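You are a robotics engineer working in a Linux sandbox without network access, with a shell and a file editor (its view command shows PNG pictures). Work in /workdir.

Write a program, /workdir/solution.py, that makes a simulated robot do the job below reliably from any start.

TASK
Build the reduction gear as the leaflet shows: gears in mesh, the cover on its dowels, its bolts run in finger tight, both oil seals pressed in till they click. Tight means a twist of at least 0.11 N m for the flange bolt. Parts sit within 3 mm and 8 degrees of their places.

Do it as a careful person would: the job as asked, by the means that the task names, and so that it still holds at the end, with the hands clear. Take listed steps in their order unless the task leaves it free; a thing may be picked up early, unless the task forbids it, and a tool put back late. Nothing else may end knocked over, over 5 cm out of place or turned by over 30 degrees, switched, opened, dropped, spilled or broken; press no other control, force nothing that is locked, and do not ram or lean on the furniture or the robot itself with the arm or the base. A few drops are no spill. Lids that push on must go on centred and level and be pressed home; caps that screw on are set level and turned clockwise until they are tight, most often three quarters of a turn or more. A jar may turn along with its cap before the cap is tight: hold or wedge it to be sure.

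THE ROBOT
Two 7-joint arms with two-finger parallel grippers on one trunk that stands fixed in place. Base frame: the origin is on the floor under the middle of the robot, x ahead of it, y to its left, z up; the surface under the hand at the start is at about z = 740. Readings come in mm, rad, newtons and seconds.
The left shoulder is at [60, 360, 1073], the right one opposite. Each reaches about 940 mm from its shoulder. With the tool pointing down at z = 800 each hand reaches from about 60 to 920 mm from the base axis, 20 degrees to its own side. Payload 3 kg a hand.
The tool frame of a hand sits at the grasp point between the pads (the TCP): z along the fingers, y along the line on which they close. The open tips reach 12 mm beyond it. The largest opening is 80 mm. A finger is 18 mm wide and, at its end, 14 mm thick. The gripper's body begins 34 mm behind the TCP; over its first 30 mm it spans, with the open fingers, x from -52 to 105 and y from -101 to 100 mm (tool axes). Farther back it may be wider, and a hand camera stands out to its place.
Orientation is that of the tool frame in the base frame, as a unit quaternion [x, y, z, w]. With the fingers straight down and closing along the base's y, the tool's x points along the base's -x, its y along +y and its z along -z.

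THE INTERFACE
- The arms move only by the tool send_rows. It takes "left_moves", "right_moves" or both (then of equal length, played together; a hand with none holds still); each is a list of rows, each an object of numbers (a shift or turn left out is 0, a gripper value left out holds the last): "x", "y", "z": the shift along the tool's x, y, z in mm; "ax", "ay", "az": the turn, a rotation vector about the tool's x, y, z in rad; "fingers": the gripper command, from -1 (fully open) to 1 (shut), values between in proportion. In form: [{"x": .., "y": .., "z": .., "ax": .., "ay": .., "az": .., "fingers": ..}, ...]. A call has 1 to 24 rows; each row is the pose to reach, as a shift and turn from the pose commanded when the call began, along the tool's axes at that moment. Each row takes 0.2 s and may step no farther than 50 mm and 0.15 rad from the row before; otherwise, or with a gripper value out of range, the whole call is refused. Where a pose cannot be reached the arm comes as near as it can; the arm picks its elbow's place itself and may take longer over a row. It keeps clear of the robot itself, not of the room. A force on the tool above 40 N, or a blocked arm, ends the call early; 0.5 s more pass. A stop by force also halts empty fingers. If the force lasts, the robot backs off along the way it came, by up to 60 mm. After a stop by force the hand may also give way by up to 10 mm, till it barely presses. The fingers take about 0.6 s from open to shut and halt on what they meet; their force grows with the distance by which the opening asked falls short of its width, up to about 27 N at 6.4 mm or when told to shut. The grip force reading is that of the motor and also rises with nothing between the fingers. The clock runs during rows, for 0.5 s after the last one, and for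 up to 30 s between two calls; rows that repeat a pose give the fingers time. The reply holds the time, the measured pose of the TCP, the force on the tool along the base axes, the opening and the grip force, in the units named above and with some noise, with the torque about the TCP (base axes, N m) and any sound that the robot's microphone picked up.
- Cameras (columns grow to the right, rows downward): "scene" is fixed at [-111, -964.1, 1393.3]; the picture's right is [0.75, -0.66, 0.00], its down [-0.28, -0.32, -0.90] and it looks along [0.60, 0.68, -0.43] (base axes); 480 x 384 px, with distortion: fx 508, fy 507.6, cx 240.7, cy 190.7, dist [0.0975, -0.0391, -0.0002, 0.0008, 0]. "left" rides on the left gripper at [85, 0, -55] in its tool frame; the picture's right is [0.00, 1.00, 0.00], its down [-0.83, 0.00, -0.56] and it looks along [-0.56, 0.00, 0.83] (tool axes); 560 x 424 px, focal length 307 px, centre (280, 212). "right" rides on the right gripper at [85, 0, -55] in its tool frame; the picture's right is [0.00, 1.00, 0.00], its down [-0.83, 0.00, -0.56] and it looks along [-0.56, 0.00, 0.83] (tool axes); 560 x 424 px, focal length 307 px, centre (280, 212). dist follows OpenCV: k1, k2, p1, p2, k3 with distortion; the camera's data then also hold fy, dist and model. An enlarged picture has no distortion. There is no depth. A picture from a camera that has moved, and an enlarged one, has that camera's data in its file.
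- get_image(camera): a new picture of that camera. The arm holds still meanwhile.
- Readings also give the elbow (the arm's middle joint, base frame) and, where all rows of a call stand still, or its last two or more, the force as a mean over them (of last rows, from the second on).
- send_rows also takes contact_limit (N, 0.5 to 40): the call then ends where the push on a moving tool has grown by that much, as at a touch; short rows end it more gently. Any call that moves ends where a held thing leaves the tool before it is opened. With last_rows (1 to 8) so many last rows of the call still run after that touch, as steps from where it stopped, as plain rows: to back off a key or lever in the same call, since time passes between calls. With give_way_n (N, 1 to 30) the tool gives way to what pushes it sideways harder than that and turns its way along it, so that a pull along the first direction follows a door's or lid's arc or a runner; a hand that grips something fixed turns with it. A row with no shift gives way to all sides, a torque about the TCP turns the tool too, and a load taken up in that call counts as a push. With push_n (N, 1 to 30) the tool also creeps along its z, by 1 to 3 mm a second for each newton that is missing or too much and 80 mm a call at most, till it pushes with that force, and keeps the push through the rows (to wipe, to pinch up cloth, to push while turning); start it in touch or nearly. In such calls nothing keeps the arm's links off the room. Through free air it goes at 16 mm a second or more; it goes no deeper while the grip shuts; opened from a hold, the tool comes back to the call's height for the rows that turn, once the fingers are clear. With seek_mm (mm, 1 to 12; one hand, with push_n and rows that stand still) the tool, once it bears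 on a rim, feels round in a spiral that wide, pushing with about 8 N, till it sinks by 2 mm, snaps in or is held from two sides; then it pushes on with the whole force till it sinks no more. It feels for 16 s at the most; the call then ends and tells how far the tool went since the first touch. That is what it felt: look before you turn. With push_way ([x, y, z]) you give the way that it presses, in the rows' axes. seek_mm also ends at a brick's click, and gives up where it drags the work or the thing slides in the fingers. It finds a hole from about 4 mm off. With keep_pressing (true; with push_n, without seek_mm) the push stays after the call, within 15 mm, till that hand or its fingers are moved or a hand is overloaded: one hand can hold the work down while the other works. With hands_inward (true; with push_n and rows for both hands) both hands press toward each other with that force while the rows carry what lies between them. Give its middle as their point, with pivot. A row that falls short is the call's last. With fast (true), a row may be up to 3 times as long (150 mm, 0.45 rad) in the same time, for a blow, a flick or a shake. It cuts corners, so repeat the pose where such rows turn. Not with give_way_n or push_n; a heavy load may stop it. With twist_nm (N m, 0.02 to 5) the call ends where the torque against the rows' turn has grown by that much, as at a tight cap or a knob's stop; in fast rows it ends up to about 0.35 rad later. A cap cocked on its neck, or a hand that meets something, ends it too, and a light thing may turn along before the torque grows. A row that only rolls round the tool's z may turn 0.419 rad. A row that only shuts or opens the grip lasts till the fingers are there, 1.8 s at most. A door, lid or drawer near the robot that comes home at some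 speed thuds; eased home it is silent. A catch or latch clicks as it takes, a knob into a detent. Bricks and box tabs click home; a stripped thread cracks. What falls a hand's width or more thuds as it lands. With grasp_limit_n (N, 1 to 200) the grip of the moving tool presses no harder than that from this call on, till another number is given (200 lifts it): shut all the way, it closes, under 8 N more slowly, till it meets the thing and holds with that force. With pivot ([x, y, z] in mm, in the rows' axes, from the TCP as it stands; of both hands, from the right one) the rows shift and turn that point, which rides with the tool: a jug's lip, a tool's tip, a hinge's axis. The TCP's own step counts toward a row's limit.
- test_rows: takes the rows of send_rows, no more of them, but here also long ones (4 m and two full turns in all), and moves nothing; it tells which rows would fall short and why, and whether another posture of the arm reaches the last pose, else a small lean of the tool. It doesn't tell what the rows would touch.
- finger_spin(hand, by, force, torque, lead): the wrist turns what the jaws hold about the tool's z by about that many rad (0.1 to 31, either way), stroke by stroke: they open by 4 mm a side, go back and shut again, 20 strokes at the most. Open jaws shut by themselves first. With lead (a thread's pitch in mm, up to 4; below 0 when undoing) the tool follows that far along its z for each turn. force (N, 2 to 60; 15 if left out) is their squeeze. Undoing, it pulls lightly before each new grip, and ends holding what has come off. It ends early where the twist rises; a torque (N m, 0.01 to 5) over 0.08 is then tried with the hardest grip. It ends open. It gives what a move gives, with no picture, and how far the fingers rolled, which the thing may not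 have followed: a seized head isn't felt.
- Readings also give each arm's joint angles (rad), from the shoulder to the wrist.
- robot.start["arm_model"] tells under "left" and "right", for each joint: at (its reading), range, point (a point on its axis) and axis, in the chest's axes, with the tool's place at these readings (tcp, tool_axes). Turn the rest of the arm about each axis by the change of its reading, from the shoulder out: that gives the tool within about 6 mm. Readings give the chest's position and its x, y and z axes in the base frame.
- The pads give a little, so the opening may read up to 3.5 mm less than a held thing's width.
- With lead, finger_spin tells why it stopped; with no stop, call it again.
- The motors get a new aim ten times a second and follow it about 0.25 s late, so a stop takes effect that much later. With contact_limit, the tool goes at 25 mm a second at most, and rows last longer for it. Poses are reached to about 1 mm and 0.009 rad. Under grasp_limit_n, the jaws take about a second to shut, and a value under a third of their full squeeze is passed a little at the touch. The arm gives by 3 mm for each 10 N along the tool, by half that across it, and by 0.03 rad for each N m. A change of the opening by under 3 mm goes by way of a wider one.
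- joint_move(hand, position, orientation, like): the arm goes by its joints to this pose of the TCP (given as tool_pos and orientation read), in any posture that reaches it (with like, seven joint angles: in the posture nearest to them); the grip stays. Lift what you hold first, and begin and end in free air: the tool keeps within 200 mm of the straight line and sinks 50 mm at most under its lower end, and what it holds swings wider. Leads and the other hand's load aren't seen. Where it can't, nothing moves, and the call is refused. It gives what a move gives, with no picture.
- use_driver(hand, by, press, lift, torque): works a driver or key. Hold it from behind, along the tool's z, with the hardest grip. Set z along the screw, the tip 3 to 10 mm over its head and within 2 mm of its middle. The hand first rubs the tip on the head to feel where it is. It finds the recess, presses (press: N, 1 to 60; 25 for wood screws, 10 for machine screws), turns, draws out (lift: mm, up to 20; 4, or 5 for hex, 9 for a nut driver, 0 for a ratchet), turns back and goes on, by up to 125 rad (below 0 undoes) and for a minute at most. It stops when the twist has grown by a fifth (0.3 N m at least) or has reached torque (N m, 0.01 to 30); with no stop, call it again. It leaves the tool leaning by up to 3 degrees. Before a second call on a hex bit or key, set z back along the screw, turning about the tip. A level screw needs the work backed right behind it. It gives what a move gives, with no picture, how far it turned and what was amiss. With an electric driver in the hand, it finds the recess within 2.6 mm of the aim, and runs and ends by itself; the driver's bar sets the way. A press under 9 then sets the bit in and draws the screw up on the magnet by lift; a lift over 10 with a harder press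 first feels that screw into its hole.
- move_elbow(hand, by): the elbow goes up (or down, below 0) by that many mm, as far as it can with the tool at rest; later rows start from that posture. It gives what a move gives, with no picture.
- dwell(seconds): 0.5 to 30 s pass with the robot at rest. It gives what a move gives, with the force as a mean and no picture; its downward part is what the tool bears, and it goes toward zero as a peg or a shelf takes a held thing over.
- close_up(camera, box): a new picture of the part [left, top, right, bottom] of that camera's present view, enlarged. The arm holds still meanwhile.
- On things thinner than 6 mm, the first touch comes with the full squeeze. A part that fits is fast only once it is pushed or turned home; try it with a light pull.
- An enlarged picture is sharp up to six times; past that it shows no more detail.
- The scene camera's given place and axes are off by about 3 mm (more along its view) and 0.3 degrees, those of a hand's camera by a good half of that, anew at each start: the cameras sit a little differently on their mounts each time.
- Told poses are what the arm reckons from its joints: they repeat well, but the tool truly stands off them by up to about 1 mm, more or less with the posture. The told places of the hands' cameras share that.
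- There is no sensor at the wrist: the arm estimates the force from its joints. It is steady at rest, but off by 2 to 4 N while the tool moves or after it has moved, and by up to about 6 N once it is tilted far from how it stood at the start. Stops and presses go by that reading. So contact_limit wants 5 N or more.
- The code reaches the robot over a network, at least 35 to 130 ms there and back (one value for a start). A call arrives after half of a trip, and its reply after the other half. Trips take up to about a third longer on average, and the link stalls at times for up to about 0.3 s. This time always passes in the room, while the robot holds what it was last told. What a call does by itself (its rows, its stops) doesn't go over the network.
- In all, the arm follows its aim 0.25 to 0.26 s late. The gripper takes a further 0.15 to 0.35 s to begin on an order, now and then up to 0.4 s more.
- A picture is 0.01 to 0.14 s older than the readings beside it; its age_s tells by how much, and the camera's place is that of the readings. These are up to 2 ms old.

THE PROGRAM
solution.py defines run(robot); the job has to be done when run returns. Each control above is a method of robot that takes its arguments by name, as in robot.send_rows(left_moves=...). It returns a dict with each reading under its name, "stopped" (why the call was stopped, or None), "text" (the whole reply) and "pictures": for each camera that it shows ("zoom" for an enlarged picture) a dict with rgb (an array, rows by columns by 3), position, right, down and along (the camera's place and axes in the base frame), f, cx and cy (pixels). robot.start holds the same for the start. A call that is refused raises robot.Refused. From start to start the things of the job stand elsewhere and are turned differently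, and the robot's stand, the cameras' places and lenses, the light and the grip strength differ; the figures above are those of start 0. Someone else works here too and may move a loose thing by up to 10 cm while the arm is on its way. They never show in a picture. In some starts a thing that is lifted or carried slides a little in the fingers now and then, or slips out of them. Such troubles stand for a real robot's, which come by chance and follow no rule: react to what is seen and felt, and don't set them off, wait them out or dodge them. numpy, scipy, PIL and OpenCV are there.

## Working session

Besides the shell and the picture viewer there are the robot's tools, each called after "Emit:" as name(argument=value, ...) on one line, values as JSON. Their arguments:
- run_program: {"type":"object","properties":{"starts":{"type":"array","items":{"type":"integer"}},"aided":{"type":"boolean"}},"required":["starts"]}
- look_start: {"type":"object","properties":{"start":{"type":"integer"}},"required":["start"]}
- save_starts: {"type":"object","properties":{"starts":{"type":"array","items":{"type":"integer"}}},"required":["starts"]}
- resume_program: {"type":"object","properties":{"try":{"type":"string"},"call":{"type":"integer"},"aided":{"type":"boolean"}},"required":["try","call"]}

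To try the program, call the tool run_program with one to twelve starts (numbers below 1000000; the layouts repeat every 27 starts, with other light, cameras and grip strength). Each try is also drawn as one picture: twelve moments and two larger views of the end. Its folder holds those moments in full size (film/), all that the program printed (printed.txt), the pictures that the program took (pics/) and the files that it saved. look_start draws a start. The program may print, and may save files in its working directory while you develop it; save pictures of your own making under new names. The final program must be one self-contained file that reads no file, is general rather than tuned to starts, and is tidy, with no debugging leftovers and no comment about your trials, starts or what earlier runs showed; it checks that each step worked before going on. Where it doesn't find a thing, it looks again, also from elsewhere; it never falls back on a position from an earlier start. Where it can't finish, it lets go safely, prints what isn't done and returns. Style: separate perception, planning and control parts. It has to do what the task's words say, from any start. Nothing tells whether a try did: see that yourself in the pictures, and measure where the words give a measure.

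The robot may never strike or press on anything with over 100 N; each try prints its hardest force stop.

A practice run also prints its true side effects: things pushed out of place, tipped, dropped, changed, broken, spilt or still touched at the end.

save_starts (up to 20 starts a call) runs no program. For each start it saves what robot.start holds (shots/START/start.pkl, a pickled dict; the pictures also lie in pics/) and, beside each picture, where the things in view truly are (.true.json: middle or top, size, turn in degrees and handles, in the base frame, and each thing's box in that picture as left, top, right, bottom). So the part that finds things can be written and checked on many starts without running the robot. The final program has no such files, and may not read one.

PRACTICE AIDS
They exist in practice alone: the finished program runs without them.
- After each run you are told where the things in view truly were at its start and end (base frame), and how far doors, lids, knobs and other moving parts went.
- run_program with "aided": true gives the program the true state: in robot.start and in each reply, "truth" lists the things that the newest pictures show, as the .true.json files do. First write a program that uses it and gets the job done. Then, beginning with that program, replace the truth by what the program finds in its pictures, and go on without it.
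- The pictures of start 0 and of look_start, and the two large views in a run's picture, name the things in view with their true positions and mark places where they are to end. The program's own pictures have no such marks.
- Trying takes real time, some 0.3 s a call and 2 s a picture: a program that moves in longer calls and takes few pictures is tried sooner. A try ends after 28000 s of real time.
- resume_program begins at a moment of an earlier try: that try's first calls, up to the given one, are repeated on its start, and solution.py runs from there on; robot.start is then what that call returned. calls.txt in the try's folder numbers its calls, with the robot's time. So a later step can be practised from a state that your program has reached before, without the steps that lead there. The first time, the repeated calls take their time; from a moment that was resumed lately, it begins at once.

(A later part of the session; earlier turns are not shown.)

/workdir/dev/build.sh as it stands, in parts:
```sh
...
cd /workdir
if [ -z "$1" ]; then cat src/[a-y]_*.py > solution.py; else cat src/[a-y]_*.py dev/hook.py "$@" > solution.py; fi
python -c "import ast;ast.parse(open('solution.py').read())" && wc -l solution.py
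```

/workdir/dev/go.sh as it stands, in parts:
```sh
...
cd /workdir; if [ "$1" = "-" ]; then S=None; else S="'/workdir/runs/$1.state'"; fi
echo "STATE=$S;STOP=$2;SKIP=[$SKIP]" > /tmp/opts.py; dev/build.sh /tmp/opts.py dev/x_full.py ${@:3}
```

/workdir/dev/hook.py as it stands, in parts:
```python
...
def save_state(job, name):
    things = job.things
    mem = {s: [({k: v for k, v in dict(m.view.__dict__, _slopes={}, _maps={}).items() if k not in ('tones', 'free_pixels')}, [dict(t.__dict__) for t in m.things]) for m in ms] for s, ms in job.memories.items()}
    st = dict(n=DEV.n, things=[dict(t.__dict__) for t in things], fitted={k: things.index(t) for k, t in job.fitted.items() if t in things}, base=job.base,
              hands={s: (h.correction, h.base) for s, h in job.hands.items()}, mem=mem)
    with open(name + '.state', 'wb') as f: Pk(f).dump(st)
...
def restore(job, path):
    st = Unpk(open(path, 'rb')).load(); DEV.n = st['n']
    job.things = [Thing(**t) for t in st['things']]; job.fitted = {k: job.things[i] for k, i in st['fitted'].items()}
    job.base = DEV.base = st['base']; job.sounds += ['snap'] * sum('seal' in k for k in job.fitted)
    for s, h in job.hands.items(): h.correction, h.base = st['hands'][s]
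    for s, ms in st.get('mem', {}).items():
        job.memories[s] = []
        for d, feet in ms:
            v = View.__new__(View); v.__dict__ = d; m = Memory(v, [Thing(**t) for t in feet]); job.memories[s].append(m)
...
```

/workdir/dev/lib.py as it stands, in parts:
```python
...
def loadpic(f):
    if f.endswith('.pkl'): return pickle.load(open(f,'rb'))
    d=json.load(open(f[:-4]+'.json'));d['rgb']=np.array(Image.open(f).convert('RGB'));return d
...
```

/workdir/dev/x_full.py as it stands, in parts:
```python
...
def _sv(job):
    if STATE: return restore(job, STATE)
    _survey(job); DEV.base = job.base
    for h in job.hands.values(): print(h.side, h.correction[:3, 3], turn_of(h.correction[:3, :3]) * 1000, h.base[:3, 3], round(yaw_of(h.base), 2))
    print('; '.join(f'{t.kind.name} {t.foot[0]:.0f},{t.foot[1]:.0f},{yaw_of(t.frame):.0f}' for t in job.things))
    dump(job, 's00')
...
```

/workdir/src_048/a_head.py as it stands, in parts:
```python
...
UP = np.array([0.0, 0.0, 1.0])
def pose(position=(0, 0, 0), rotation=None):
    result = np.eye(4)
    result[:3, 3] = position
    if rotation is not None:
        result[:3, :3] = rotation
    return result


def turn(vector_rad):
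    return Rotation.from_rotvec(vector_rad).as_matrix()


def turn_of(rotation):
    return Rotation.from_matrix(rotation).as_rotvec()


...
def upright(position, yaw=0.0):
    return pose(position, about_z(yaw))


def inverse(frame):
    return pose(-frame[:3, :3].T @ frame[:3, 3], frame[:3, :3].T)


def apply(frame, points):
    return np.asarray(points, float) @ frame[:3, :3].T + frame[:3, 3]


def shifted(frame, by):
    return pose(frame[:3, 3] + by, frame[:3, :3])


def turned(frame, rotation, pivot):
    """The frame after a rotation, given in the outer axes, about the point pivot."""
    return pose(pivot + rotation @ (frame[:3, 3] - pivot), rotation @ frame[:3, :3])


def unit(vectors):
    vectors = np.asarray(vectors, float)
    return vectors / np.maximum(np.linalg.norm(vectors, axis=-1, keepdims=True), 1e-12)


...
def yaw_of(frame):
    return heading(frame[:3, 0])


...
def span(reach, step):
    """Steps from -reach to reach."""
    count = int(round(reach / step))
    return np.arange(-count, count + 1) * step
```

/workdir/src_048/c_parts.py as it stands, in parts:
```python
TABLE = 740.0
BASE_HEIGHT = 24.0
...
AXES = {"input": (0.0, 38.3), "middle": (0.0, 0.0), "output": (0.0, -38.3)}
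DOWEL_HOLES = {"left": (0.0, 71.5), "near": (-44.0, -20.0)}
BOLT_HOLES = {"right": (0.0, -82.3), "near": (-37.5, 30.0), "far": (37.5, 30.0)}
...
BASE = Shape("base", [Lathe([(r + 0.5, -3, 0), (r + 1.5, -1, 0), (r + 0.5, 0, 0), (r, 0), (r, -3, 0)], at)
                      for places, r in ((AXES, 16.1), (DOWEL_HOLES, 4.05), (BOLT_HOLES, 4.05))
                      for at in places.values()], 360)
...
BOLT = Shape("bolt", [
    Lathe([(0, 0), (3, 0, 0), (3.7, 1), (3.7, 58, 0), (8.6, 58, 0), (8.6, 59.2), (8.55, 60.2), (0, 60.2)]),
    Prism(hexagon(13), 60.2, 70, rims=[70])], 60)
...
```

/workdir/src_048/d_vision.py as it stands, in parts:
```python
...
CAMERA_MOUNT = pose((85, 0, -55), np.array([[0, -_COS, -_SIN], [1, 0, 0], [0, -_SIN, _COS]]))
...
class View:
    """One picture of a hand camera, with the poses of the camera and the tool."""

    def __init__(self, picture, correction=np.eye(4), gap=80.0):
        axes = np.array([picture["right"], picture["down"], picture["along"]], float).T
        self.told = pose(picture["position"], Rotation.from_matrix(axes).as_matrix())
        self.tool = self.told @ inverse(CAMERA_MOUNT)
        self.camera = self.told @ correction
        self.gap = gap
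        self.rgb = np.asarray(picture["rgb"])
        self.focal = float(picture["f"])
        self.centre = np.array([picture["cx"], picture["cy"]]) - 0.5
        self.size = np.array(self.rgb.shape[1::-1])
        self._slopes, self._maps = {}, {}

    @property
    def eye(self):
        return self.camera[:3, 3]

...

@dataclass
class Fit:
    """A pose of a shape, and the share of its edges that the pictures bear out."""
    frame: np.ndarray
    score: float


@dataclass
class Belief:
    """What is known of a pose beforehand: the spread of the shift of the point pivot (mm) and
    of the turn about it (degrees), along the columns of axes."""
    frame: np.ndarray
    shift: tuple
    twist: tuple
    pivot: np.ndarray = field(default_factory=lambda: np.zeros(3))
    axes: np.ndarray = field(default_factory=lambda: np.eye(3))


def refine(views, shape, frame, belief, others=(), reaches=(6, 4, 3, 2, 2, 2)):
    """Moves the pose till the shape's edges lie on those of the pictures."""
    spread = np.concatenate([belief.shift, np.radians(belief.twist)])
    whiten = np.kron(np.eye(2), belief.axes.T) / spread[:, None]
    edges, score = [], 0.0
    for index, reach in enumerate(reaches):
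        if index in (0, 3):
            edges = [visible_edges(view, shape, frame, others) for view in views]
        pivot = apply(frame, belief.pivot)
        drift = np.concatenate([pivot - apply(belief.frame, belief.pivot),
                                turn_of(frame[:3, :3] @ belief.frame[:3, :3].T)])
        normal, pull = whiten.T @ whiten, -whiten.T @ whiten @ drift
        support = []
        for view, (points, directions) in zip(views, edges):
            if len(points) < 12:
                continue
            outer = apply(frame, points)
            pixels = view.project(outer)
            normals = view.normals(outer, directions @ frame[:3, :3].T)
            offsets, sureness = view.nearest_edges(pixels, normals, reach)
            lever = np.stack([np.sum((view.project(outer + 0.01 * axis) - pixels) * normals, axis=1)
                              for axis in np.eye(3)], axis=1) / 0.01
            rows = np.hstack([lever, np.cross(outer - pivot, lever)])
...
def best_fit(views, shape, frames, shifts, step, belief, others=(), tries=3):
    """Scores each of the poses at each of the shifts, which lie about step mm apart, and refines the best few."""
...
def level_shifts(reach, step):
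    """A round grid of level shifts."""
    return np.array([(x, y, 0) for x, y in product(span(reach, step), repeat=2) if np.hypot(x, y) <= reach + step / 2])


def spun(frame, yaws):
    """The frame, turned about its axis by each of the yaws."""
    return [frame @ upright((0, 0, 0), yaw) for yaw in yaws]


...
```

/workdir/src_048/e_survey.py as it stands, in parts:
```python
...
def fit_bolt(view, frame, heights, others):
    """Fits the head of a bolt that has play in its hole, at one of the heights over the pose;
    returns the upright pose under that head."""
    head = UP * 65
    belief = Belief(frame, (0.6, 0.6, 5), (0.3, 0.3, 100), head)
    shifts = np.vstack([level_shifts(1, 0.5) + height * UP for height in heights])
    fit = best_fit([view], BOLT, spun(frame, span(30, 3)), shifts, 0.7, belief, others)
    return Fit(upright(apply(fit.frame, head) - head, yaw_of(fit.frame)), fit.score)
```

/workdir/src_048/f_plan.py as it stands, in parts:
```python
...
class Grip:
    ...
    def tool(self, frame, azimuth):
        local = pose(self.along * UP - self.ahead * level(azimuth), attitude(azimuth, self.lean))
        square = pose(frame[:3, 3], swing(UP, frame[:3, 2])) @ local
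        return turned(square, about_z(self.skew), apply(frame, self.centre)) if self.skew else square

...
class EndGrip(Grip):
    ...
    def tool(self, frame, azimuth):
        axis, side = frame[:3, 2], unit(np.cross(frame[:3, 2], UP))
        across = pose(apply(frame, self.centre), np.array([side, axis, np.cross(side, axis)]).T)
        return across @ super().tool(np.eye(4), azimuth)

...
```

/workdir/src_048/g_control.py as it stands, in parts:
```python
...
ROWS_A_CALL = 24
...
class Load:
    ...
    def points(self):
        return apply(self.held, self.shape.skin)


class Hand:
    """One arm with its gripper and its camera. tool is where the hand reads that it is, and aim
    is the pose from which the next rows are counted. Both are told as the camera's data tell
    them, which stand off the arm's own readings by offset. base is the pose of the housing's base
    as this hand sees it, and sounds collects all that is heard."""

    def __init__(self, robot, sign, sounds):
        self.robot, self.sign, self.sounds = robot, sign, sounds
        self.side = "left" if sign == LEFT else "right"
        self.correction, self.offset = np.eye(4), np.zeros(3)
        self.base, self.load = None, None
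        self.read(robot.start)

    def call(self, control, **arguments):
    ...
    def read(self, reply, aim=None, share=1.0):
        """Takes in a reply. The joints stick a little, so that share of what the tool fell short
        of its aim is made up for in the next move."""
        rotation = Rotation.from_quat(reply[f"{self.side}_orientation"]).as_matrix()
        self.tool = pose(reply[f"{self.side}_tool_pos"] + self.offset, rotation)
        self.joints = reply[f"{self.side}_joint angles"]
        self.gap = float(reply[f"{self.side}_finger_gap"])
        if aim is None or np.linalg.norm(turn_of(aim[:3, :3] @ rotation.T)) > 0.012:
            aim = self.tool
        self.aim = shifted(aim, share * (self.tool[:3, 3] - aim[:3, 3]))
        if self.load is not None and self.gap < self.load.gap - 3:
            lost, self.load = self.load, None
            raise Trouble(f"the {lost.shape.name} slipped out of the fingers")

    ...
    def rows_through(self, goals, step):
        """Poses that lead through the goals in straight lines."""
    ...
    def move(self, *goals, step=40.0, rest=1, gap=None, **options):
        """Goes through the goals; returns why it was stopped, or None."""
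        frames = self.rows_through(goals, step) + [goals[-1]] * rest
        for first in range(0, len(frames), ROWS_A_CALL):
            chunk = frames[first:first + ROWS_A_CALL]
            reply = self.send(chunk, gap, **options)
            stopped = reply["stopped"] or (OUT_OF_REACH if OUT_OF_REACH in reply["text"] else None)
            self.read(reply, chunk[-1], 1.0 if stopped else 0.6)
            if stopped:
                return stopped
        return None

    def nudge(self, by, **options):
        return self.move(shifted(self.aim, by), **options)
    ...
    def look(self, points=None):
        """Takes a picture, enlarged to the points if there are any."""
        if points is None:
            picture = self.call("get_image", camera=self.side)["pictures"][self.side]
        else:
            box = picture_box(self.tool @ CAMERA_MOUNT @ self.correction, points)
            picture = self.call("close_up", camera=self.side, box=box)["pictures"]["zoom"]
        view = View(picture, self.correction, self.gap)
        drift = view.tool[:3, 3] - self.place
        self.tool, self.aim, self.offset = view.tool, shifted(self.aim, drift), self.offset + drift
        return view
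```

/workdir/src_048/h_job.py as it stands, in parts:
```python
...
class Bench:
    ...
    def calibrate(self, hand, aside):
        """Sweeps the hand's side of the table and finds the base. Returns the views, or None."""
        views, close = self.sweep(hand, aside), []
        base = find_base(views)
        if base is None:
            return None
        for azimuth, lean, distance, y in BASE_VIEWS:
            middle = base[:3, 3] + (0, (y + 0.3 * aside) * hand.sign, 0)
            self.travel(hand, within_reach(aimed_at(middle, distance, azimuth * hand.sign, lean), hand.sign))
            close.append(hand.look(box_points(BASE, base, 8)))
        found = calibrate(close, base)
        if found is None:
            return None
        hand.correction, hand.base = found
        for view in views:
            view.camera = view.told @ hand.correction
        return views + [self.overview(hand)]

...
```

```bash
cd /workdir; cat > dev/t_model53.py <<'E'
exec(open('/workdir/dev/lib.py').read())
s=pickle.load(open('/workdir/runs/049_start53/start.pkl','rb')); am=s['arm_model']['left']
rec=[r for r in pickle.load(open('/workdir/runs/049_start53/rec.pkl','rb')) if r[0]==1][:8]
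chest=np.array([0,0,1073.])
def fk(q):
    T=np.eye(4)
    for a,p,ax,qq in zip(am['at'],am['point'],am['axis'],q):
        R=turn(np.array(ax)/np.linalg.norm(ax)*(qq-a)); p=np.array(p)+chest
        T=T@pose(p-R@p,R)
    return T
P=np.array([(x,y,0) for x,y in [*DOWEL_HOLES.values(),*BOLT_HOLES.values(),*AXES.values()]],float)
def proj(cam,pts): l=(pts-cam[:3,3])@cam[:3,:3]; return l[:,:2]/l[:,2:]
obs=[proj(t,apply(f,P)) for _,t,f,_,_ in rec]
base=upright((790,0,764))
def fit(names):
    sizes=dict(f=1,c=2,k=1,j=7,asp=1); sig=dict(f=.02,c=.02,k=.2,j=.003,asp=.02)
    def split(x):
        d={};i=10
        for n in sizes:
            if n in names: d[n]=x[i:i+sizes[n]];i+=sizes[n]
            else: d[n]=np.zeros(sizes[n])
        return d
    def res(x,prior=True):
        d=split(x); c=pose(x[:3],turn(np.radians(x[3:6]))); b=base@upright(x[6:9],x[9]); e=[]
        for (_,t,f,q,_),o in zip(rec,obs):
            cam=fk(np.array(q)+d['j'])@inverse(fk(q))@t@c
            u=proj(cam,apply(b,P)); u=u*(1+d['f'])*(1,1+d['asp'][0])*(1+d['k']*(u**2).sum(1,keepdims=True))+d['c']
            e.append(((u-o)*220/.3).ravel())
        if prior: e+=[x[:6]/(2,2,2,.3,.3,.3),[x[8]/.6]]+[d[n]/sig[n] for n in names]
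        return np.concatenate(e)
    r=least_squares(res,np.zeros(10+sum(sizes[n] for n in names)))
    print(names,'rms mm',round(np.sqrt(np.mean(res(r.x,False)**2))*.3,3),'corr',r.x[:6],'base',r.x[6:10],r.x[10:]*1000)
for n in ([],['f'],['f','c'],['k'],['f','k'],['asp'],['j'],['f','j']): fit(n)
E
python dev/t_model53.py
```

```text
[] rms mm 0.489 corr [ 1.82  5.41 -6.33  1.17 -0.48 -0.  ] base [-2.11  3.01  3.15  0.01] []
['f'] rms mm 0.486 corr [ 1.85  5.43 -7.25  1.17 -0.49 -0.  ] base [-2.11  3.02  3.14  0.01] [4.11]
['f', 'c'] rms mm 0.433 corr [ 2.57  6.41 -8.83 -0.25 -0.36 -0.06] base [-1.93  2.85  2.48  0.05] [13.17  4.96 31.16]
['k'] rms mm 0.486 corr [ 1.82  5.48 -6.59  1.19 -0.48  0.  ] base [-2.11  3.02  3.15  0.01] [5.05]
['f', 'k'] rms mm 0.486 corr [ 1.82  5.48 -6.74  1.19 -0.48  0.  ] base [-2.11  3.02  3.15  0.01] [0.76 4.73]
['asp'] rms mm 0.422 corr [ 1.83  6.37 -5.73  1.45 -0.48 -0.  ] base [-2.04  3.    3.07 -0.01] [-12.66]
['j'] rms mm 0.085 corr [ 0.05 -1.24 -3.36  0.04  0.11 -0.23] base [ 5.11 10.2   0.18  0.78] [ -0.    -0.21 -13.67   0.97  -0.01  -7.58   1.52]
['f', 'j'] rms mm 0.085 corr [ 0.05 -1.24 -3.38  0.04  0.11 -0.23] base [ 5.11 10.2   0.18  0.78] [  0.13   0.    -0.22 -13.67   0.97   0.01  -7.57   1.53]
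```

```bash
cd /workdir; sed -n 60,130p src/a_head.py; sed -n 1,32p src/d_vision.py; sed -n 276,330p src/d_vision.py; grep -n "\.told\|\.correction\|view\.tool\|self\.tool" src/[d-f]*.py src/h*.py; sed -n '/^class Grip/,/^def /p' src/f_plan.py
```

```text
def shifted(frame, by):
    return pose(frame[:3, 3] + by, frame[:3, :3])


def turned(frame, rotation, pivot):
    """The frame after a rotation, given in the outer axes, about the point pivot."""
    return pose(pivot + rotation @ (frame[:3, 3] - pivot), rotation @ frame[:3, :3])


def unit(vectors):
    vectors = np.asarray(vectors, float)
    return vectors / np.maximum(np.linalg.norm(vectors, axis=-1, keepdims=True), 1e-12)


def wrap(angle, period=360.0):
    return (angle + period / 2) % period - period / 2


def heading(vector):
    return float(np.degrees(np.arctan2(vector[1], vector[0])))


def yaw_of(frame):
    return heading(frame[:3, 0])


def tilt_of(frame):
    return float(np.degrees(np.arccos(np.clip(frame[2, 2], -1, 1))))


def lies(frame):
    return tilt_of(frame) > 45


def level(angle):
    """The level direction with that heading."""
    return np.array([np.cos(np.radians(angle)), np.sin(np.radians(angle)), 0.0])


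def swing(start, end):
    """The shortest rotation that takes the direction start to the direction end."""
    axis = np.cross(unit(start), unit(end))
    return turn(unit(axis) * np.arctan2(np.linalg.norm(axis), unit(start) @ unit(end)))


def levelled(frame):
    """The frame, turned about its origin till its axis is plumb."""
    return turned(frame, swing(frame[:3, 2], UP), frame[:3, 3])


def apart(a, b):
    """The level distance of two points."""
    return float(np.hypot(a[0] - b[0], a[1] - b[1]))


def corners_of(low, high):
    return np.array([(x, y, z) for x in (low[0], high[0]) for y in (low[1], high[1]) for z in (low[2], high[2])])


def span(reach, step):
    """Steps from -reach to reach."""
    count = int(round(reach / step))
    return np.arange(-count, count + 1) * step


# ======================================================================================
# Perception: pictures and edge fitting
# ======================================================================================

_SIN, _COS = np.sin(np.radians(34.2)), np.cos(np.radians(34.2))
CAMERA_MOUNT = pose((85, 0, -55), np.array([[0, -_COS, -_SIN], [1, 0, 0], [0, -_SIN, _COS]]))
PICTURE_SIZE = np.array([560.0, 424.0])
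PICTURE_FOCAL = 307.4
EDGE_CONTRAST = 2.0
DIRECTIONS = 8


def sample(image, pixels):
    """The image's values at the pixels, and 0 outside it."""
    pixels = np.asarray(pixels, np.float32)
    count = pixels.size // 2
    rows = np.resize(pixels, (count // 1024 + 1, 1024, 2))
    values = cv2.remap(image, rows, None, cv2.INTER_LINEAR, borderValue=0)
    return values.reshape(-1, *image.shape[2:])[:count].reshape(pixels.shape[:-1] + image.shape[2:])


def ramp(values, low, high):
    return np.clip((values - low) / (high - low), 0, 1)


def saturate(squared_slope, contrast=EDGE_CONTRAST):
    return squared_slope / (squared_slope + contrast ** 2)


def sheen(warmth):
    """The table's own warmth at each pixel: it grows smoothly toward the reflection of a lamp."""
    small = cv2.resize(warmth, None, fx=0.25, fy=0.25, interpolation=cv2.INTER_AREA)


def spun(frame, yaws):
    """The frame, turned about its axis by each of the yaws."""
    return [frame @ upright((0, 0, 0), yaw) for yaw in yaws]


def box_points(shape, frame, margin=0.0):
    """Points round the shape at that pose, to frame a picture of it."""
    low, high = shape.low - margin, shape.high + margin
    if shape.period < 360:
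        return apply(frame, np.vstack([ring_edge((0, 0), high[0], z)[::4, :3] for z in (low[2], high[2])]))
    return apply(frame, corners_of(low, high))


def picture_box(camera, points):
    """The part of the camera's view to enlarge so that it shows the points."""
    local = apply(inverse(camera), points)
    pixels = np.clip(PICTURE_SIZE / 2 + PICTURE_FOCAL * local[:, :2] / np.maximum(local[:, 2:], 1.0), 0, PICTURE_SIZE)
    low, high = pixels.min(axis=0), pixels.max(axis=0)
    half = np.clip(((high - low) / PICTURE_SIZE).max(), 1 / 5.95, 1.0) * PICTURE_SIZE / 2
    middle = np.clip((low + high) / 2, half, PICTURE_SIZE - half)
    return [float(value) for value in (*(middle - half), *(middle + half))]


def calibrate(views, base):
    """Finds how the camera truly sits on its mount from views of the base, whose pose is known
    roughly. Returns the camera's correction and the base's pose, or None."""
    belief = Belief(base, (9, 9, 5), (1, 1, 4))
    fits = [best_fit([view], BASE, spun(base, span(3, 1)), level_shifts(9, 1), 1, belief) for view in views]
    seen = [(view.told, inverse(view.camera) @ fit.frame) for view, fit in zip(views, fits) if fit.score > 0.5]
    if len(seen) < 3:
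        return None

    def unpack(x):
        return pose(x[:3], turn(np.radians(x[3:6]))), base @ upright(x[6:9], x[9])

    def misfit(x):
        correction, place = unpack(x)
        errors = [x[:6] / (2, 2, 2, 0.3, 0.3, 0.3), [(place[2, 3] - TABLE - BASE_HEIGHT) / 0.6]]
        for told, relative in seen:
            error = inverse(place) @ told @ correction @ relative
            errors += [error[:3, 3] / (0.2, 0.2, 0.3), turn_of(error[:3, :3]) / (0.005, 0.005, 0.0007)]
        return np.concatenate(errors)

    return unpack(least_squares(misfit, np.zeros(10)).x)
src/d_vision.py:45:        self.told = pose(picture["position"], Rotation.from_matrix(axes).as_matrix())
src/d_vision.py:46:        self.tool = self.told @ inverse(CAMERA_MOUNT)
src/d_vision.py:47:        self.camera = self.told @ correction
src/d_vision.py:92:            corners = self.project(apply(self.tool, corners_of(low, high)))
src/d_vision.py:160:    to_tool = inverse(view.tool)
src/d_vision.py:306:    seen = [(view.told, inverse(view.camera) @ fit.frame) for view, fit in zip(views, fits) if fit.score > 0.5]
src/e_survey.py:250:    frame, closing = view.tool @ held, view.tool[:3, 1]
src/e_survey.py:260:    return Fit(inverse(view.tool) @ fit.frame, fit.score)
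src/h_job.py:140:        hand.correction, hand.base = found
src/h_job.py:142:            view.camera = view.told @ hand.correction
class Grip:
    """How the fingers hold a part, told as if it stood upright: their lean, the height of their
    lowest point over its foot, how far ahead of the TCP its axis is, and its width there. Flats or
    teeth ask for azimuths of phase plus a multiple of pitch, counted from the part's yaw. They
    come to the part wider than it by spare; to let go they open by slack, with the part higher than
    usual by early. A lying part may be taken askew by skew, as the closing fingers swing it round."""
    lean: float
    height: float
    ahead: float
    width: float
    phase: float = 0.0
    pitch: float = 6.0
    spare: float = 9.0
    slack: float = 4.0
    early: float = 0.0
    roll: float = 0.0
    skew: float = 0.0

    @property
    def along(self):
        """The height of the TCP over the part's foot."""
        return self.height + tip_reach(self.lean)

    @property
    def centre(self):
        """The point of the part's axis that lies between the pads."""
        return self.along * UP

    @property
    def opening(self):
        return float(min(self.width + self.spare, OPEN))

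    @property
    def loose(self):
        return float(self.width + self.slack)

    def tool(self, frame, azimuth):
        local = pose(self.along * UP - self.ahead * level(azimuth), attitude(azimuth, self.lean))
        square = pose(frame[:3, 3], swing(UP, frame[:3, 2])) @ local
        return turned(square, about_z(self.skew), apply(frame, self.centre)) if self.skew else square

    def azimuths(self, frame):
        """A lying part can be taken only from its upper side, or aside of that by roll."""
        if lies(frame):
            return wrap(heading(frame[:3, 2]) + 180 * (self.lean < 0) + span(self.roll, 11))
        return wrap(yaw_of(frame) + self.phase + np.arange(0, 359.9, self.pitch))


class EndGrip(Grip):
    """A grip on the two ends of a lying part; its height counts from the part's axis."""

    @property
    def centre(self):
        return self.width / 2 * UP

    def tool(self, frame, azimuth):
        axis, side = frame[:3, 2], unit(np.cross(frame[:3, 2], UP))
        across = pose(apply(frame, self.centre), np.array([side, axis, np.cross(side, axis)]).T)
        return across @ super().tool(np.eye(4), azimuth)

    def azimuths(self, frame):
        return 0, 180


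def tip_reach(lean):
```

```bash
cd /workdir; python - <<'E'
import pickle,re
s=pickle.load(open('/workdir/runs/049_start53/start.pkl','rb')); print([k for k in s], s['chest position'], s['chest axes'], type(s['left_joint angles']))
def sub(f,a,b):
    t=open(f).read(); assert t.count(a)==1,(f,a,t.count(a)); open(f,'w').write(t.replace(a,b))
sub('src/d_vision.py','''    """One picture of a hand camera, with the poses of the camera and the tool."""

    def __init__(self, picture, correction=np.eye(4), gap=80.0):
        axes = np.array([picture["right"], picture["down"], picture["along"]], float).T
        self.told = pose(picture["position"], Rotation.from_matrix(axes).as_matrix())
        self.tool = self.told @ inverse(CAMERA_MOUNT)
        self.camera = self.told @ correction
        self.gap = gap
''','''    """One picture of a hand camera, with the arm's joint angles and the opening of the fingers."""

    def __init__(self, picture, joints, gap):
        axes = np.array([picture["right"], picture["down"], picture["along"]], float).T
        self.told = pose(picture["position"], Rotation.from_matrix(axes).as_matrix())
        self.tool, self.camera = self.told @ inverse(CAMERA_MOUNT), self.told
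        self.joints, self.gap = joints, gap
''')
sub('src/d_vision.py','''    @property
    def eye(self):
''','''    def correct(self, arm):
        """Sets the poses of the tool and the camera by what is known of the arm's errors."""
        mount = arm.error(self.joints) @ self.told
        self.tool, self.camera = mount @ inverse(CAMERA_MOUNT), mount @ arm.correction

    @property
    def eye(self):
''')
t=open('src/d_vision.py').read(); i=t.index('def calibrate(views, base):')
t=t[:i]+'''@dataclass
class Arm:
    """An arm's joints: a point on the axis of each, and the axis, as they lie at the readings zero.
    bias is how far each reading is off, in rad, and correction how the camera sits on its mount."""
    points: np.ndarray
    axes: np.ndarray
    zero: np.ndarray
    bias: np.ndarray = field(default_factory=lambda: np.zeros(7))
    correction: np.ndarray = field(default_factory=pose)

    def carried(self, joints):
        """How the hand has moved from the readings zero."""
        frame = pose()
        for point, axis, angle in zip(self.points[::-1], self.axes[::-1], (joints - self.zero)[::-1]):
            frame = turned(frame, turn(angle * axis), point)
        return frame

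    def error(self, joints):
        """What takes a told pose of the hand to the true one."""
        return self.carried(joints + self.bias) @ inverse(self.carried(joints))


def calibrate(views, base, arm):
    """Finds how the camera truly sits on its mount from views of the base, whose pose is known
    roughly; and the joints' bias too if the views disagree without one. Returns the arm with
    these set and the base's pose, or None."""
    belief = Belief(base, (9, 9, 5), (1, 1, 4))
    fits = [best_fit([view], BASE, spun(base, span(3, 1)), level_shifts(9, 1), 1, belief) for view in views]
    seen = [(view, inverse(view.camera) @ fit.frame) for view, fit in zip(views, fits) if fit.score > 0.5]
    if len(seen) < 3:
        return None

    def unpack(x, play):
        return (replace(arm, correction=pose(x[:3], turn(np.radians(x[3:6]))), bias=play * x[10:]),
                base @ upright(x[6:9], x[9]))

    def misfit(x, play):
        guess, place = unpack(x, play)
        errors = [x[:6] / (2, 2, 2, 0.3, 0.3, 0.3), [(place[2, 3] - TABLE - BASE_HEIGHT) / 0.6], x[10:]]
        for view, relative in seen:
            mount = guess.error(view.joints) @ view.told
            error = inverse(place) @ mount @ guess.correction @ relative
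            errors += [error[:3, 3] / (0.2, 0.2, 0.3), turn_of(error[:3, :3]) / (0.005, 0.005, 0.0007),
                       (mount - view.told)[:3, 3] / 4]
        return np.concatenate(errors)

    for play in (0.0, 0.008):
        solution = least_squares(misfit, np.zeros(17), args=(play,))
        if solution.cost < 40:
            break
    return unpack(solution.x, play)
'''
open('src/d_vision.py','w').write(t)
sub('src/h_job.py','''        found = calibrate(close, base)
        if found is None:
            return None
        hand.correction, hand.base = found
        for view in views:
            view.camera = view.told @ hand.correction
''','''        found = calibrate(close, base, hand.arm)
        if found is None:
            return None
        hand.arm, hand.base = found
        for view in views:
            view.correct(hand.arm)
''')
sub('src/g_control.py','''    them, which stand off the arm's own readings by offset. base is the pose of the housing's base
    as this hand sees it, and sounds collects all that is heard."""
''','''    them, which stand off the arm's own readings by offset, and put right by the arm's error in its
    present posture. base is the pose of the housing's base as this hand sees it, and sounds collects
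    all that is heard."""
''')
sub('src/g_control.py','''        self.correction, self.offset = np.eye(4), np.zeros(3)
''','''        model = robot.start["arm_model"][self.side]
        chest = pose(robot.start["chest position"], np.transpose(robot.start["chest axes"]))
        self.arm = Arm(apply(chest, model["point"]), unit(model["axis"]) @ chest[:3, :3].T, np.array(model["at"]))
        self.error, self.offset = pose(), np.zeros(3)
''')
sub('src/g_control.py','''        rotation = Rotation.from_quat(reply[f"{self.side}_orientation"]).as_matrix()
        self.tool = pose(reply[f"{self.side}_tool_pos"] + self.offset, rotation)
        self.joints = reply[f"{self.side}_joint angles"]
        self.gap = float(reply[f"{self.side}_finger_gap"])
        if aim is None or np.linalg.norm(turn_of(aim[:3, :3] @ rotation.T)) > 0.012:
            aim = self.tool
        self.aim = shifted(aim, share * (self.tool[:3, 3] - aim[:3, 3]))
''','''        rotation = Rotation.from_quat(reply[f"{self.side}_orientation"]).as_matrix()
        told = pose(reply[f"{self.side}_tool_pos"] + self.offset, rotation)
        aim = told if aim is None else inverse(self.error) @ aim
        if np.linalg.norm(turn_of(aim[:3, :3] @ rotation.T)) > 0.012:
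            aim = told
        self.joints = np.array(reply[f"{self.side}_joint angles"])
        self.gap = float(reply[f"{self.side}_finger_gap"])
        self.error = self.arm.error(self.joints)
        self.tool, self.aim = self.error @ told, self.error @ shifted(aim, share * (told - aim)[:3, 3])
''')
sub('src/g_control.py','''        frames = self.rows_through(goals, step) + [goals[-1]] * rest
        for first in range(0, len(frames), ROWS_A_CALL):
''','''        frames, error = self.rows_through(goals, step) + [goals[-1]] * rest, self.error
        for first in range(0, len(frames), ROWS_A_CALL):
''')
sub('src/g_control.py','''            if stopped:
                return stopped
        return None
''','''            if stopped:
                return stopped
        astray = np.linalg.norm(apply(self.error - error, self.place)) > 0.4
        return self.move(goals[-1], step=step, rest=rest, **options) if astray else None
''')
sub('src/g_control.py','''        """Goes through the goals; returns why it was stopped, or None."""
''','''        """Goes through the goals, and to the last again if the arm's error has changed on the way.
        Returns why it was stopped, or None."""
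''')
sub('src/g_control.py','CAMERA_MOUNT @ self.correction, points)','CAMERA_MOUNT @ self.arm.correction, points)')
sub('src/g_control.py','''        view = View(picture, self.correction, self.gap)
''','''        view = View(picture, self.joints, self.gap)
        view.correct(self.arm)
''')
sub('dev/hook.py','{s: (h.correction, h.base) for','{s: (h.arm.correction, h.base, h.arm.bias) for')
sub('dev/hook.py',"for s, h in job.hands.items(): h.correction, h.base = st['hands'][s]","for s, h in job.hands.items(): h.arm.correction, h.base, h.arm.bias = (*st['hands'][s], np.zeros(7))[:3]")
sub('dev/x_full.py',"print(h.side, h.correction[:3, 3], turn_of(h.correction[:3, :3]) * 1000,","print(h.side, h.arm.bias * 1000, h.arm.correction[:3, 3], turn_of(h.arm.correction[:3, :3]) * 1000,")
E
cat > dev/t_cal53b.py <<'E'
exec(open('/workdir/dev/lib.py').read())
import time
s=pickle.load(open('/workdir/runs/049_start53/start.pkl','rb')); m=s['arm_model']['left']
rec=[r for r in pickle.load(open('/workdir/runs/049_start53/rec.pkl','rb'))]
R='/workdir/runs/049_start53/pics/'
names=sorted([f for f in os.listdir(R) if f.endswith('zoom.png')],key=lambda n:int(n.split('_')[0]))
views=[View(loadpic(R+n),np.array(r[3]),80) for n,r in zip(names,rec)]
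chest = pose(s["chest position"], np.transpose(s["chest axes"]))
arm=Arm(apply(chest, m["point"]), unit(m["axis"]) @ chest[:3, :3].T, np.array(m["at"]))
for sel in (views[0:10:2],views[1:10:2],views[8:18:2]):
    t=time.time(); a,b=calibrate(sel,upright((786.2,3.4,764)),arm)
    print(a.bias*1000,a.correction[:3,3],turn_of(a.correction[:3,:3])*1000,b[:3,3],round(yaw_of(b),2),round(time.time()-t,1))
    print('  ',[ (a.error(v.joints)@v.tool-v.tool)[:3,3] for v in sel])
E
python dev/t_cal53b.py
```

```text
['stopped', 'text', 'time_s', 'left_tool_pos', 'left_orientation', 'left_ft_force', 'left_torque', 'left_finger_gap', 'left_gripper_force', 'left_joint angles', 'left_elbow', 'right_tool_pos', 'right_orientation', 'right_ft_force', 'right_torque', 'right_finger_gap', 'right_gripper_force', 'right_joint angles', 'right_elbow', 'chest position', 'chest axes', 'truth', 'arm_model'] [-0.0, 0.1, 1072.9] [[1.0, 0.0, 0.0], [0.0, 1.0, 0.0], [0.0, 0.0, 1.0]] <class 'list'>
[  8.7   -0.34 -13.51   2.03   1.86  -7.65   3.53] [ 0.4  -1.74 -3.59] [-0.9   0.2  -2.51] [791.67   3.62 763.83] 0.33 1.5
   [array([ 0.69,  2.27, -1.62]), array([1.22, 0.28, 2.  ]), array([1.43, 1.44, 0.74]), array([ 1.17, -0.85,  1.58]), array([ 1.61, -0.25,  1.6 ])]
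[  8.75  -0.22 -13.6    1.73   1.61  -7.34   3.65] [ 0.4  -1.75 -3.56] [-1.03  0.32 -2.37] [791.68   3.64 763.84] 0.32 1.4
   [array([ 0.73,  2.29, -1.65]), array([1.25, 0.28, 2.02]), array([1.47, 1.47, 0.75]), array([ 1.17, -0.82,  1.61]), array([ 1.6 , -0.24,  1.63])]
[  8.28  -0.26 -12.97   3.01   2.09  -9.21   1.93] [ 0.38 -1.51 -3.93] [-0.53 -0.36 -1.64] [791.51   3.67 763.82] 0.19 1.8
   [array([ 1.7 , -0.13,  1.16]), array([ 1.26, -0.67,  1.2 ]), array([1.38, 1.38, 0.41]), array([1.14, 0.31, 1.63]), array([ 0.38,  2.08, -1.85])]
```

```bash
cd /workdir; python - <<'E'
def sub(f,a,b):
    t=open(f).read(); assert t.count(a)==1,(f,a,t.count(a)); open(f,'w').write(t.replace(a,b))
sub('src/e_survey.py','level_shifts(1, 0.5) + height * UP for height in heights])\n    fit = best_fit([view], BOLT','level_shifts(2, 0.5) + height * UP for height in heights])\n    fit = best_fit([view], BOLT')
E
grep -n "View(" src/*.py; sed -n 42,62p src/g_control.py; dev/go.sh - 20
```

```text
src/g_control.py:155:        view = View(picture, self.joints, self.gap)
        self.side = "left" if sign == LEFT else "right"
        model = robot.start["arm_model"][self.side]
        chest = pose(robot.start["chest position"], np.transpose(robot.start["chest axes"]))
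        self.arm = Arm(apply(chest, model["point"]), unit(model["axis"]) @ chest[:3, :3].T, np.array(model["at"]))
        self.error, self.offset = pose(), np.zeros(3)
        self.base, self.load = None, None
        self.read(robot.start)

    def call(self, control, **arguments):
        try:
            reply = getattr(self.robot, control)(**arguments)
        except self.robot.Refused as refusal:
            raise Trouble(f"{control} was refused: {refusal}") from refusal
        for line in reply["text"].splitlines():
            if line.startswith("heard"):
                self.sounds += re.findall("[a-z]+", line)[1:]
        return reply

    def read(self, reply, aim=None, share=1.0):
        """Takes in a reply. The joints stick a little, so that share of what the tool fell short
        of its aim is made up for in the next move."""
2662 solution.py
```

Emit:
run_program(starts=[53,78])

```text
start 53: the program ran to its end; ended at 2003 s after 1174 calls; force stops 0; side effects: none; picture: runs/050_start53/film.png
truly, at the start (base frame, mm): shaft bearing middle [598.0, 117.0, 745.0], turned -59.0 degrees; shaft bearing middle [650.0, 37.0, 745.0], turned -123.0 degrees; shaft bearing middle [592.0, 175.0, 745.0], turned -112.0 degrees; shaft bearing middle [680.0, 155.0, 745.0], turned -69.0 degrees; shaft bearing middle [605.0, 248.0, 745.0], turned -55.0 degrees; shaft bearing middle [679.0, 286.0, 745.0], turned -104.0 degrees; long pinion shaft middle [801.0, 287.0, 788.0], turned -58.0 degrees; short pinion shaft middle [867.0, 182.0, 771.0], turned -58.0 degrees; output shaft middle [834.0, 234.0, 788.0], turned -58.0 degrees; large gear middle [653.0, 369.0, 747.0], turned -111.0 degrees; large gear middle [818.0, 406.0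, 747.0], turned -98.0 degrees; spacer sleeve middle [701.0, -382.0, 747.0], turned -74.0 degrees; gear cover middle [870.0, -239.0, 776.0], turned -90.0 degrees; dowel pin middle [661.0, -152.0, 758.0], turned -106.0 degrees; dowel pin middle [649.0, -194.0, 758.0], turned -106.0 degrees; flange bolt middle [771.0, -211.0, 779.0], turned -91.0 degrees
truly, at the end (base frame, mm): shaft bearing middle [790.0, 38.0, 807.0], turned -119.0 degrees; long pinion shaft middle [790.0, 38.0, 803.0], turned -82.0 degrees; output shaft middle [790.0, -38.0, 803.0], turned -73.0 degrees; gear cover middle [787.0, -5.0, 800.0], turned -90.0 degrees; dowel pin middle [790.0, 71.0, 764.0], turned -60.0 degrees; dowel pin middle [746.0, -20.0, 764.0], turned -108.0 degrees; flange bolt middle [827.0, 30.0, 792.0], turned 10.0 degrees; flange bolt middle [753.0, 30.0, 792.0], turned 12.0 degrees; flange bolt middle [790.0, -82.0, 792.0], turned 55.0 degrees; oil seal middle [790.0, -38.0, 826.0], turned 2.0 degrees; oil seal middle [790.0, 39.0, 826.0], turned -32.0 degrees; bolt holder middle [770.0, -259.0, 757.0], turned -91.0 degrees; dowel holder middle [655.0, -173.0, 746.0], turned -106.0 degrees; shaft holder middle [834.0, 234.0, 747.0], turned -58.0 degrees

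start 78: the program ran to its end; ended at 1498 s after 880 calls; force stops 0; side effects: none; picture: runs/050_start78/film.png
truly, at the start (base frame, mm): shaft bearing middle [620.0, 131.0, 745.0], turned -62.0 degrees; shaft bearing middle [624.0, 69.0, 745.0], turned -119.0 degrees; shaft bearing middle [683.0, 148.0, 745.0], turned -66.0 degrees; shaft bearing middle [679.0, 226.0, 745.0], turned -97.0 degrees; shaft bearing middle [575.0, 256.0, 745.0], turned -98.0 degrees; shaft bearing middle [673.0, 301.0, 745.0], turned -74.0 degrees; long pinion shaft middle [786.0, 323.0, 788.0], turned -83.0 degrees; short pinion shaft middle [800.0, 200.0, 771.0], turned -83.0 degrees; output shaft middle [793.0, 261.0, 788.0], turned -83.0 degrees; large gear middle [680.0, 430.0, 747.0], turned -117.0 degrees; large gear middle [837.0, 440.0, 747.0], turned -70.0 degrees; spacer sleeve middle [800.0, -408.0, 747.0], turned -63.0 degrees; gear cover middle [831.0, -263.0, 776.0], turned -58.0 degrees; dowel pin middle [604.0, -155.0, 758.0], turned -83.0 degrees; dowel pin middle [610.0, -199.0, 758.0], turned -83.0 degrees; flange bolt middle [684.0, -270.0, 779.0], turned -90.0 degrees
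truly, at the end (base frame, mm): shaft bearing middle [790.0, 39.0, 807.0], turned -118.0 degrees; long pinion shaft middle [790.0, 38.0, 803.0], turned -94.0 degrees; output shaft middle [790.0, -38.0, 803.0], turned -105.0 degrees; gear cover middle [787.0, -5.0, 800.0], turned -90.0 degrees; dowel pin middle [790.0, 71.0, 764.0], turned -34.0 degrees; dowel pin middle [746.0, -20.0, 764.0], turned -87.0 degrees; flange bolt middle [828.0, 30.0, 792.0], turned 8.0 degrees; flange bolt middle [753.0, 30.0, 792.0], turned 14.0 degrees; flange bolt middle [790.0, -82.0, 792.0], turned -2.0 degrees; oil seal middle [790.0, 39.0, 826.0], turned -30.0 degrees; oil seal middle [790.0, -38.0, 826.0], turned 15.0 degrees; bolt holder middle [684.0, -319.0, 757.0], turned -90.0 degrees; shaft holder middle [793.0, 262.0, 747.0], turned -83.0 degrees; dowel holder middle [607.0, -177.0, 746.0], turned -83.0 degrees
```

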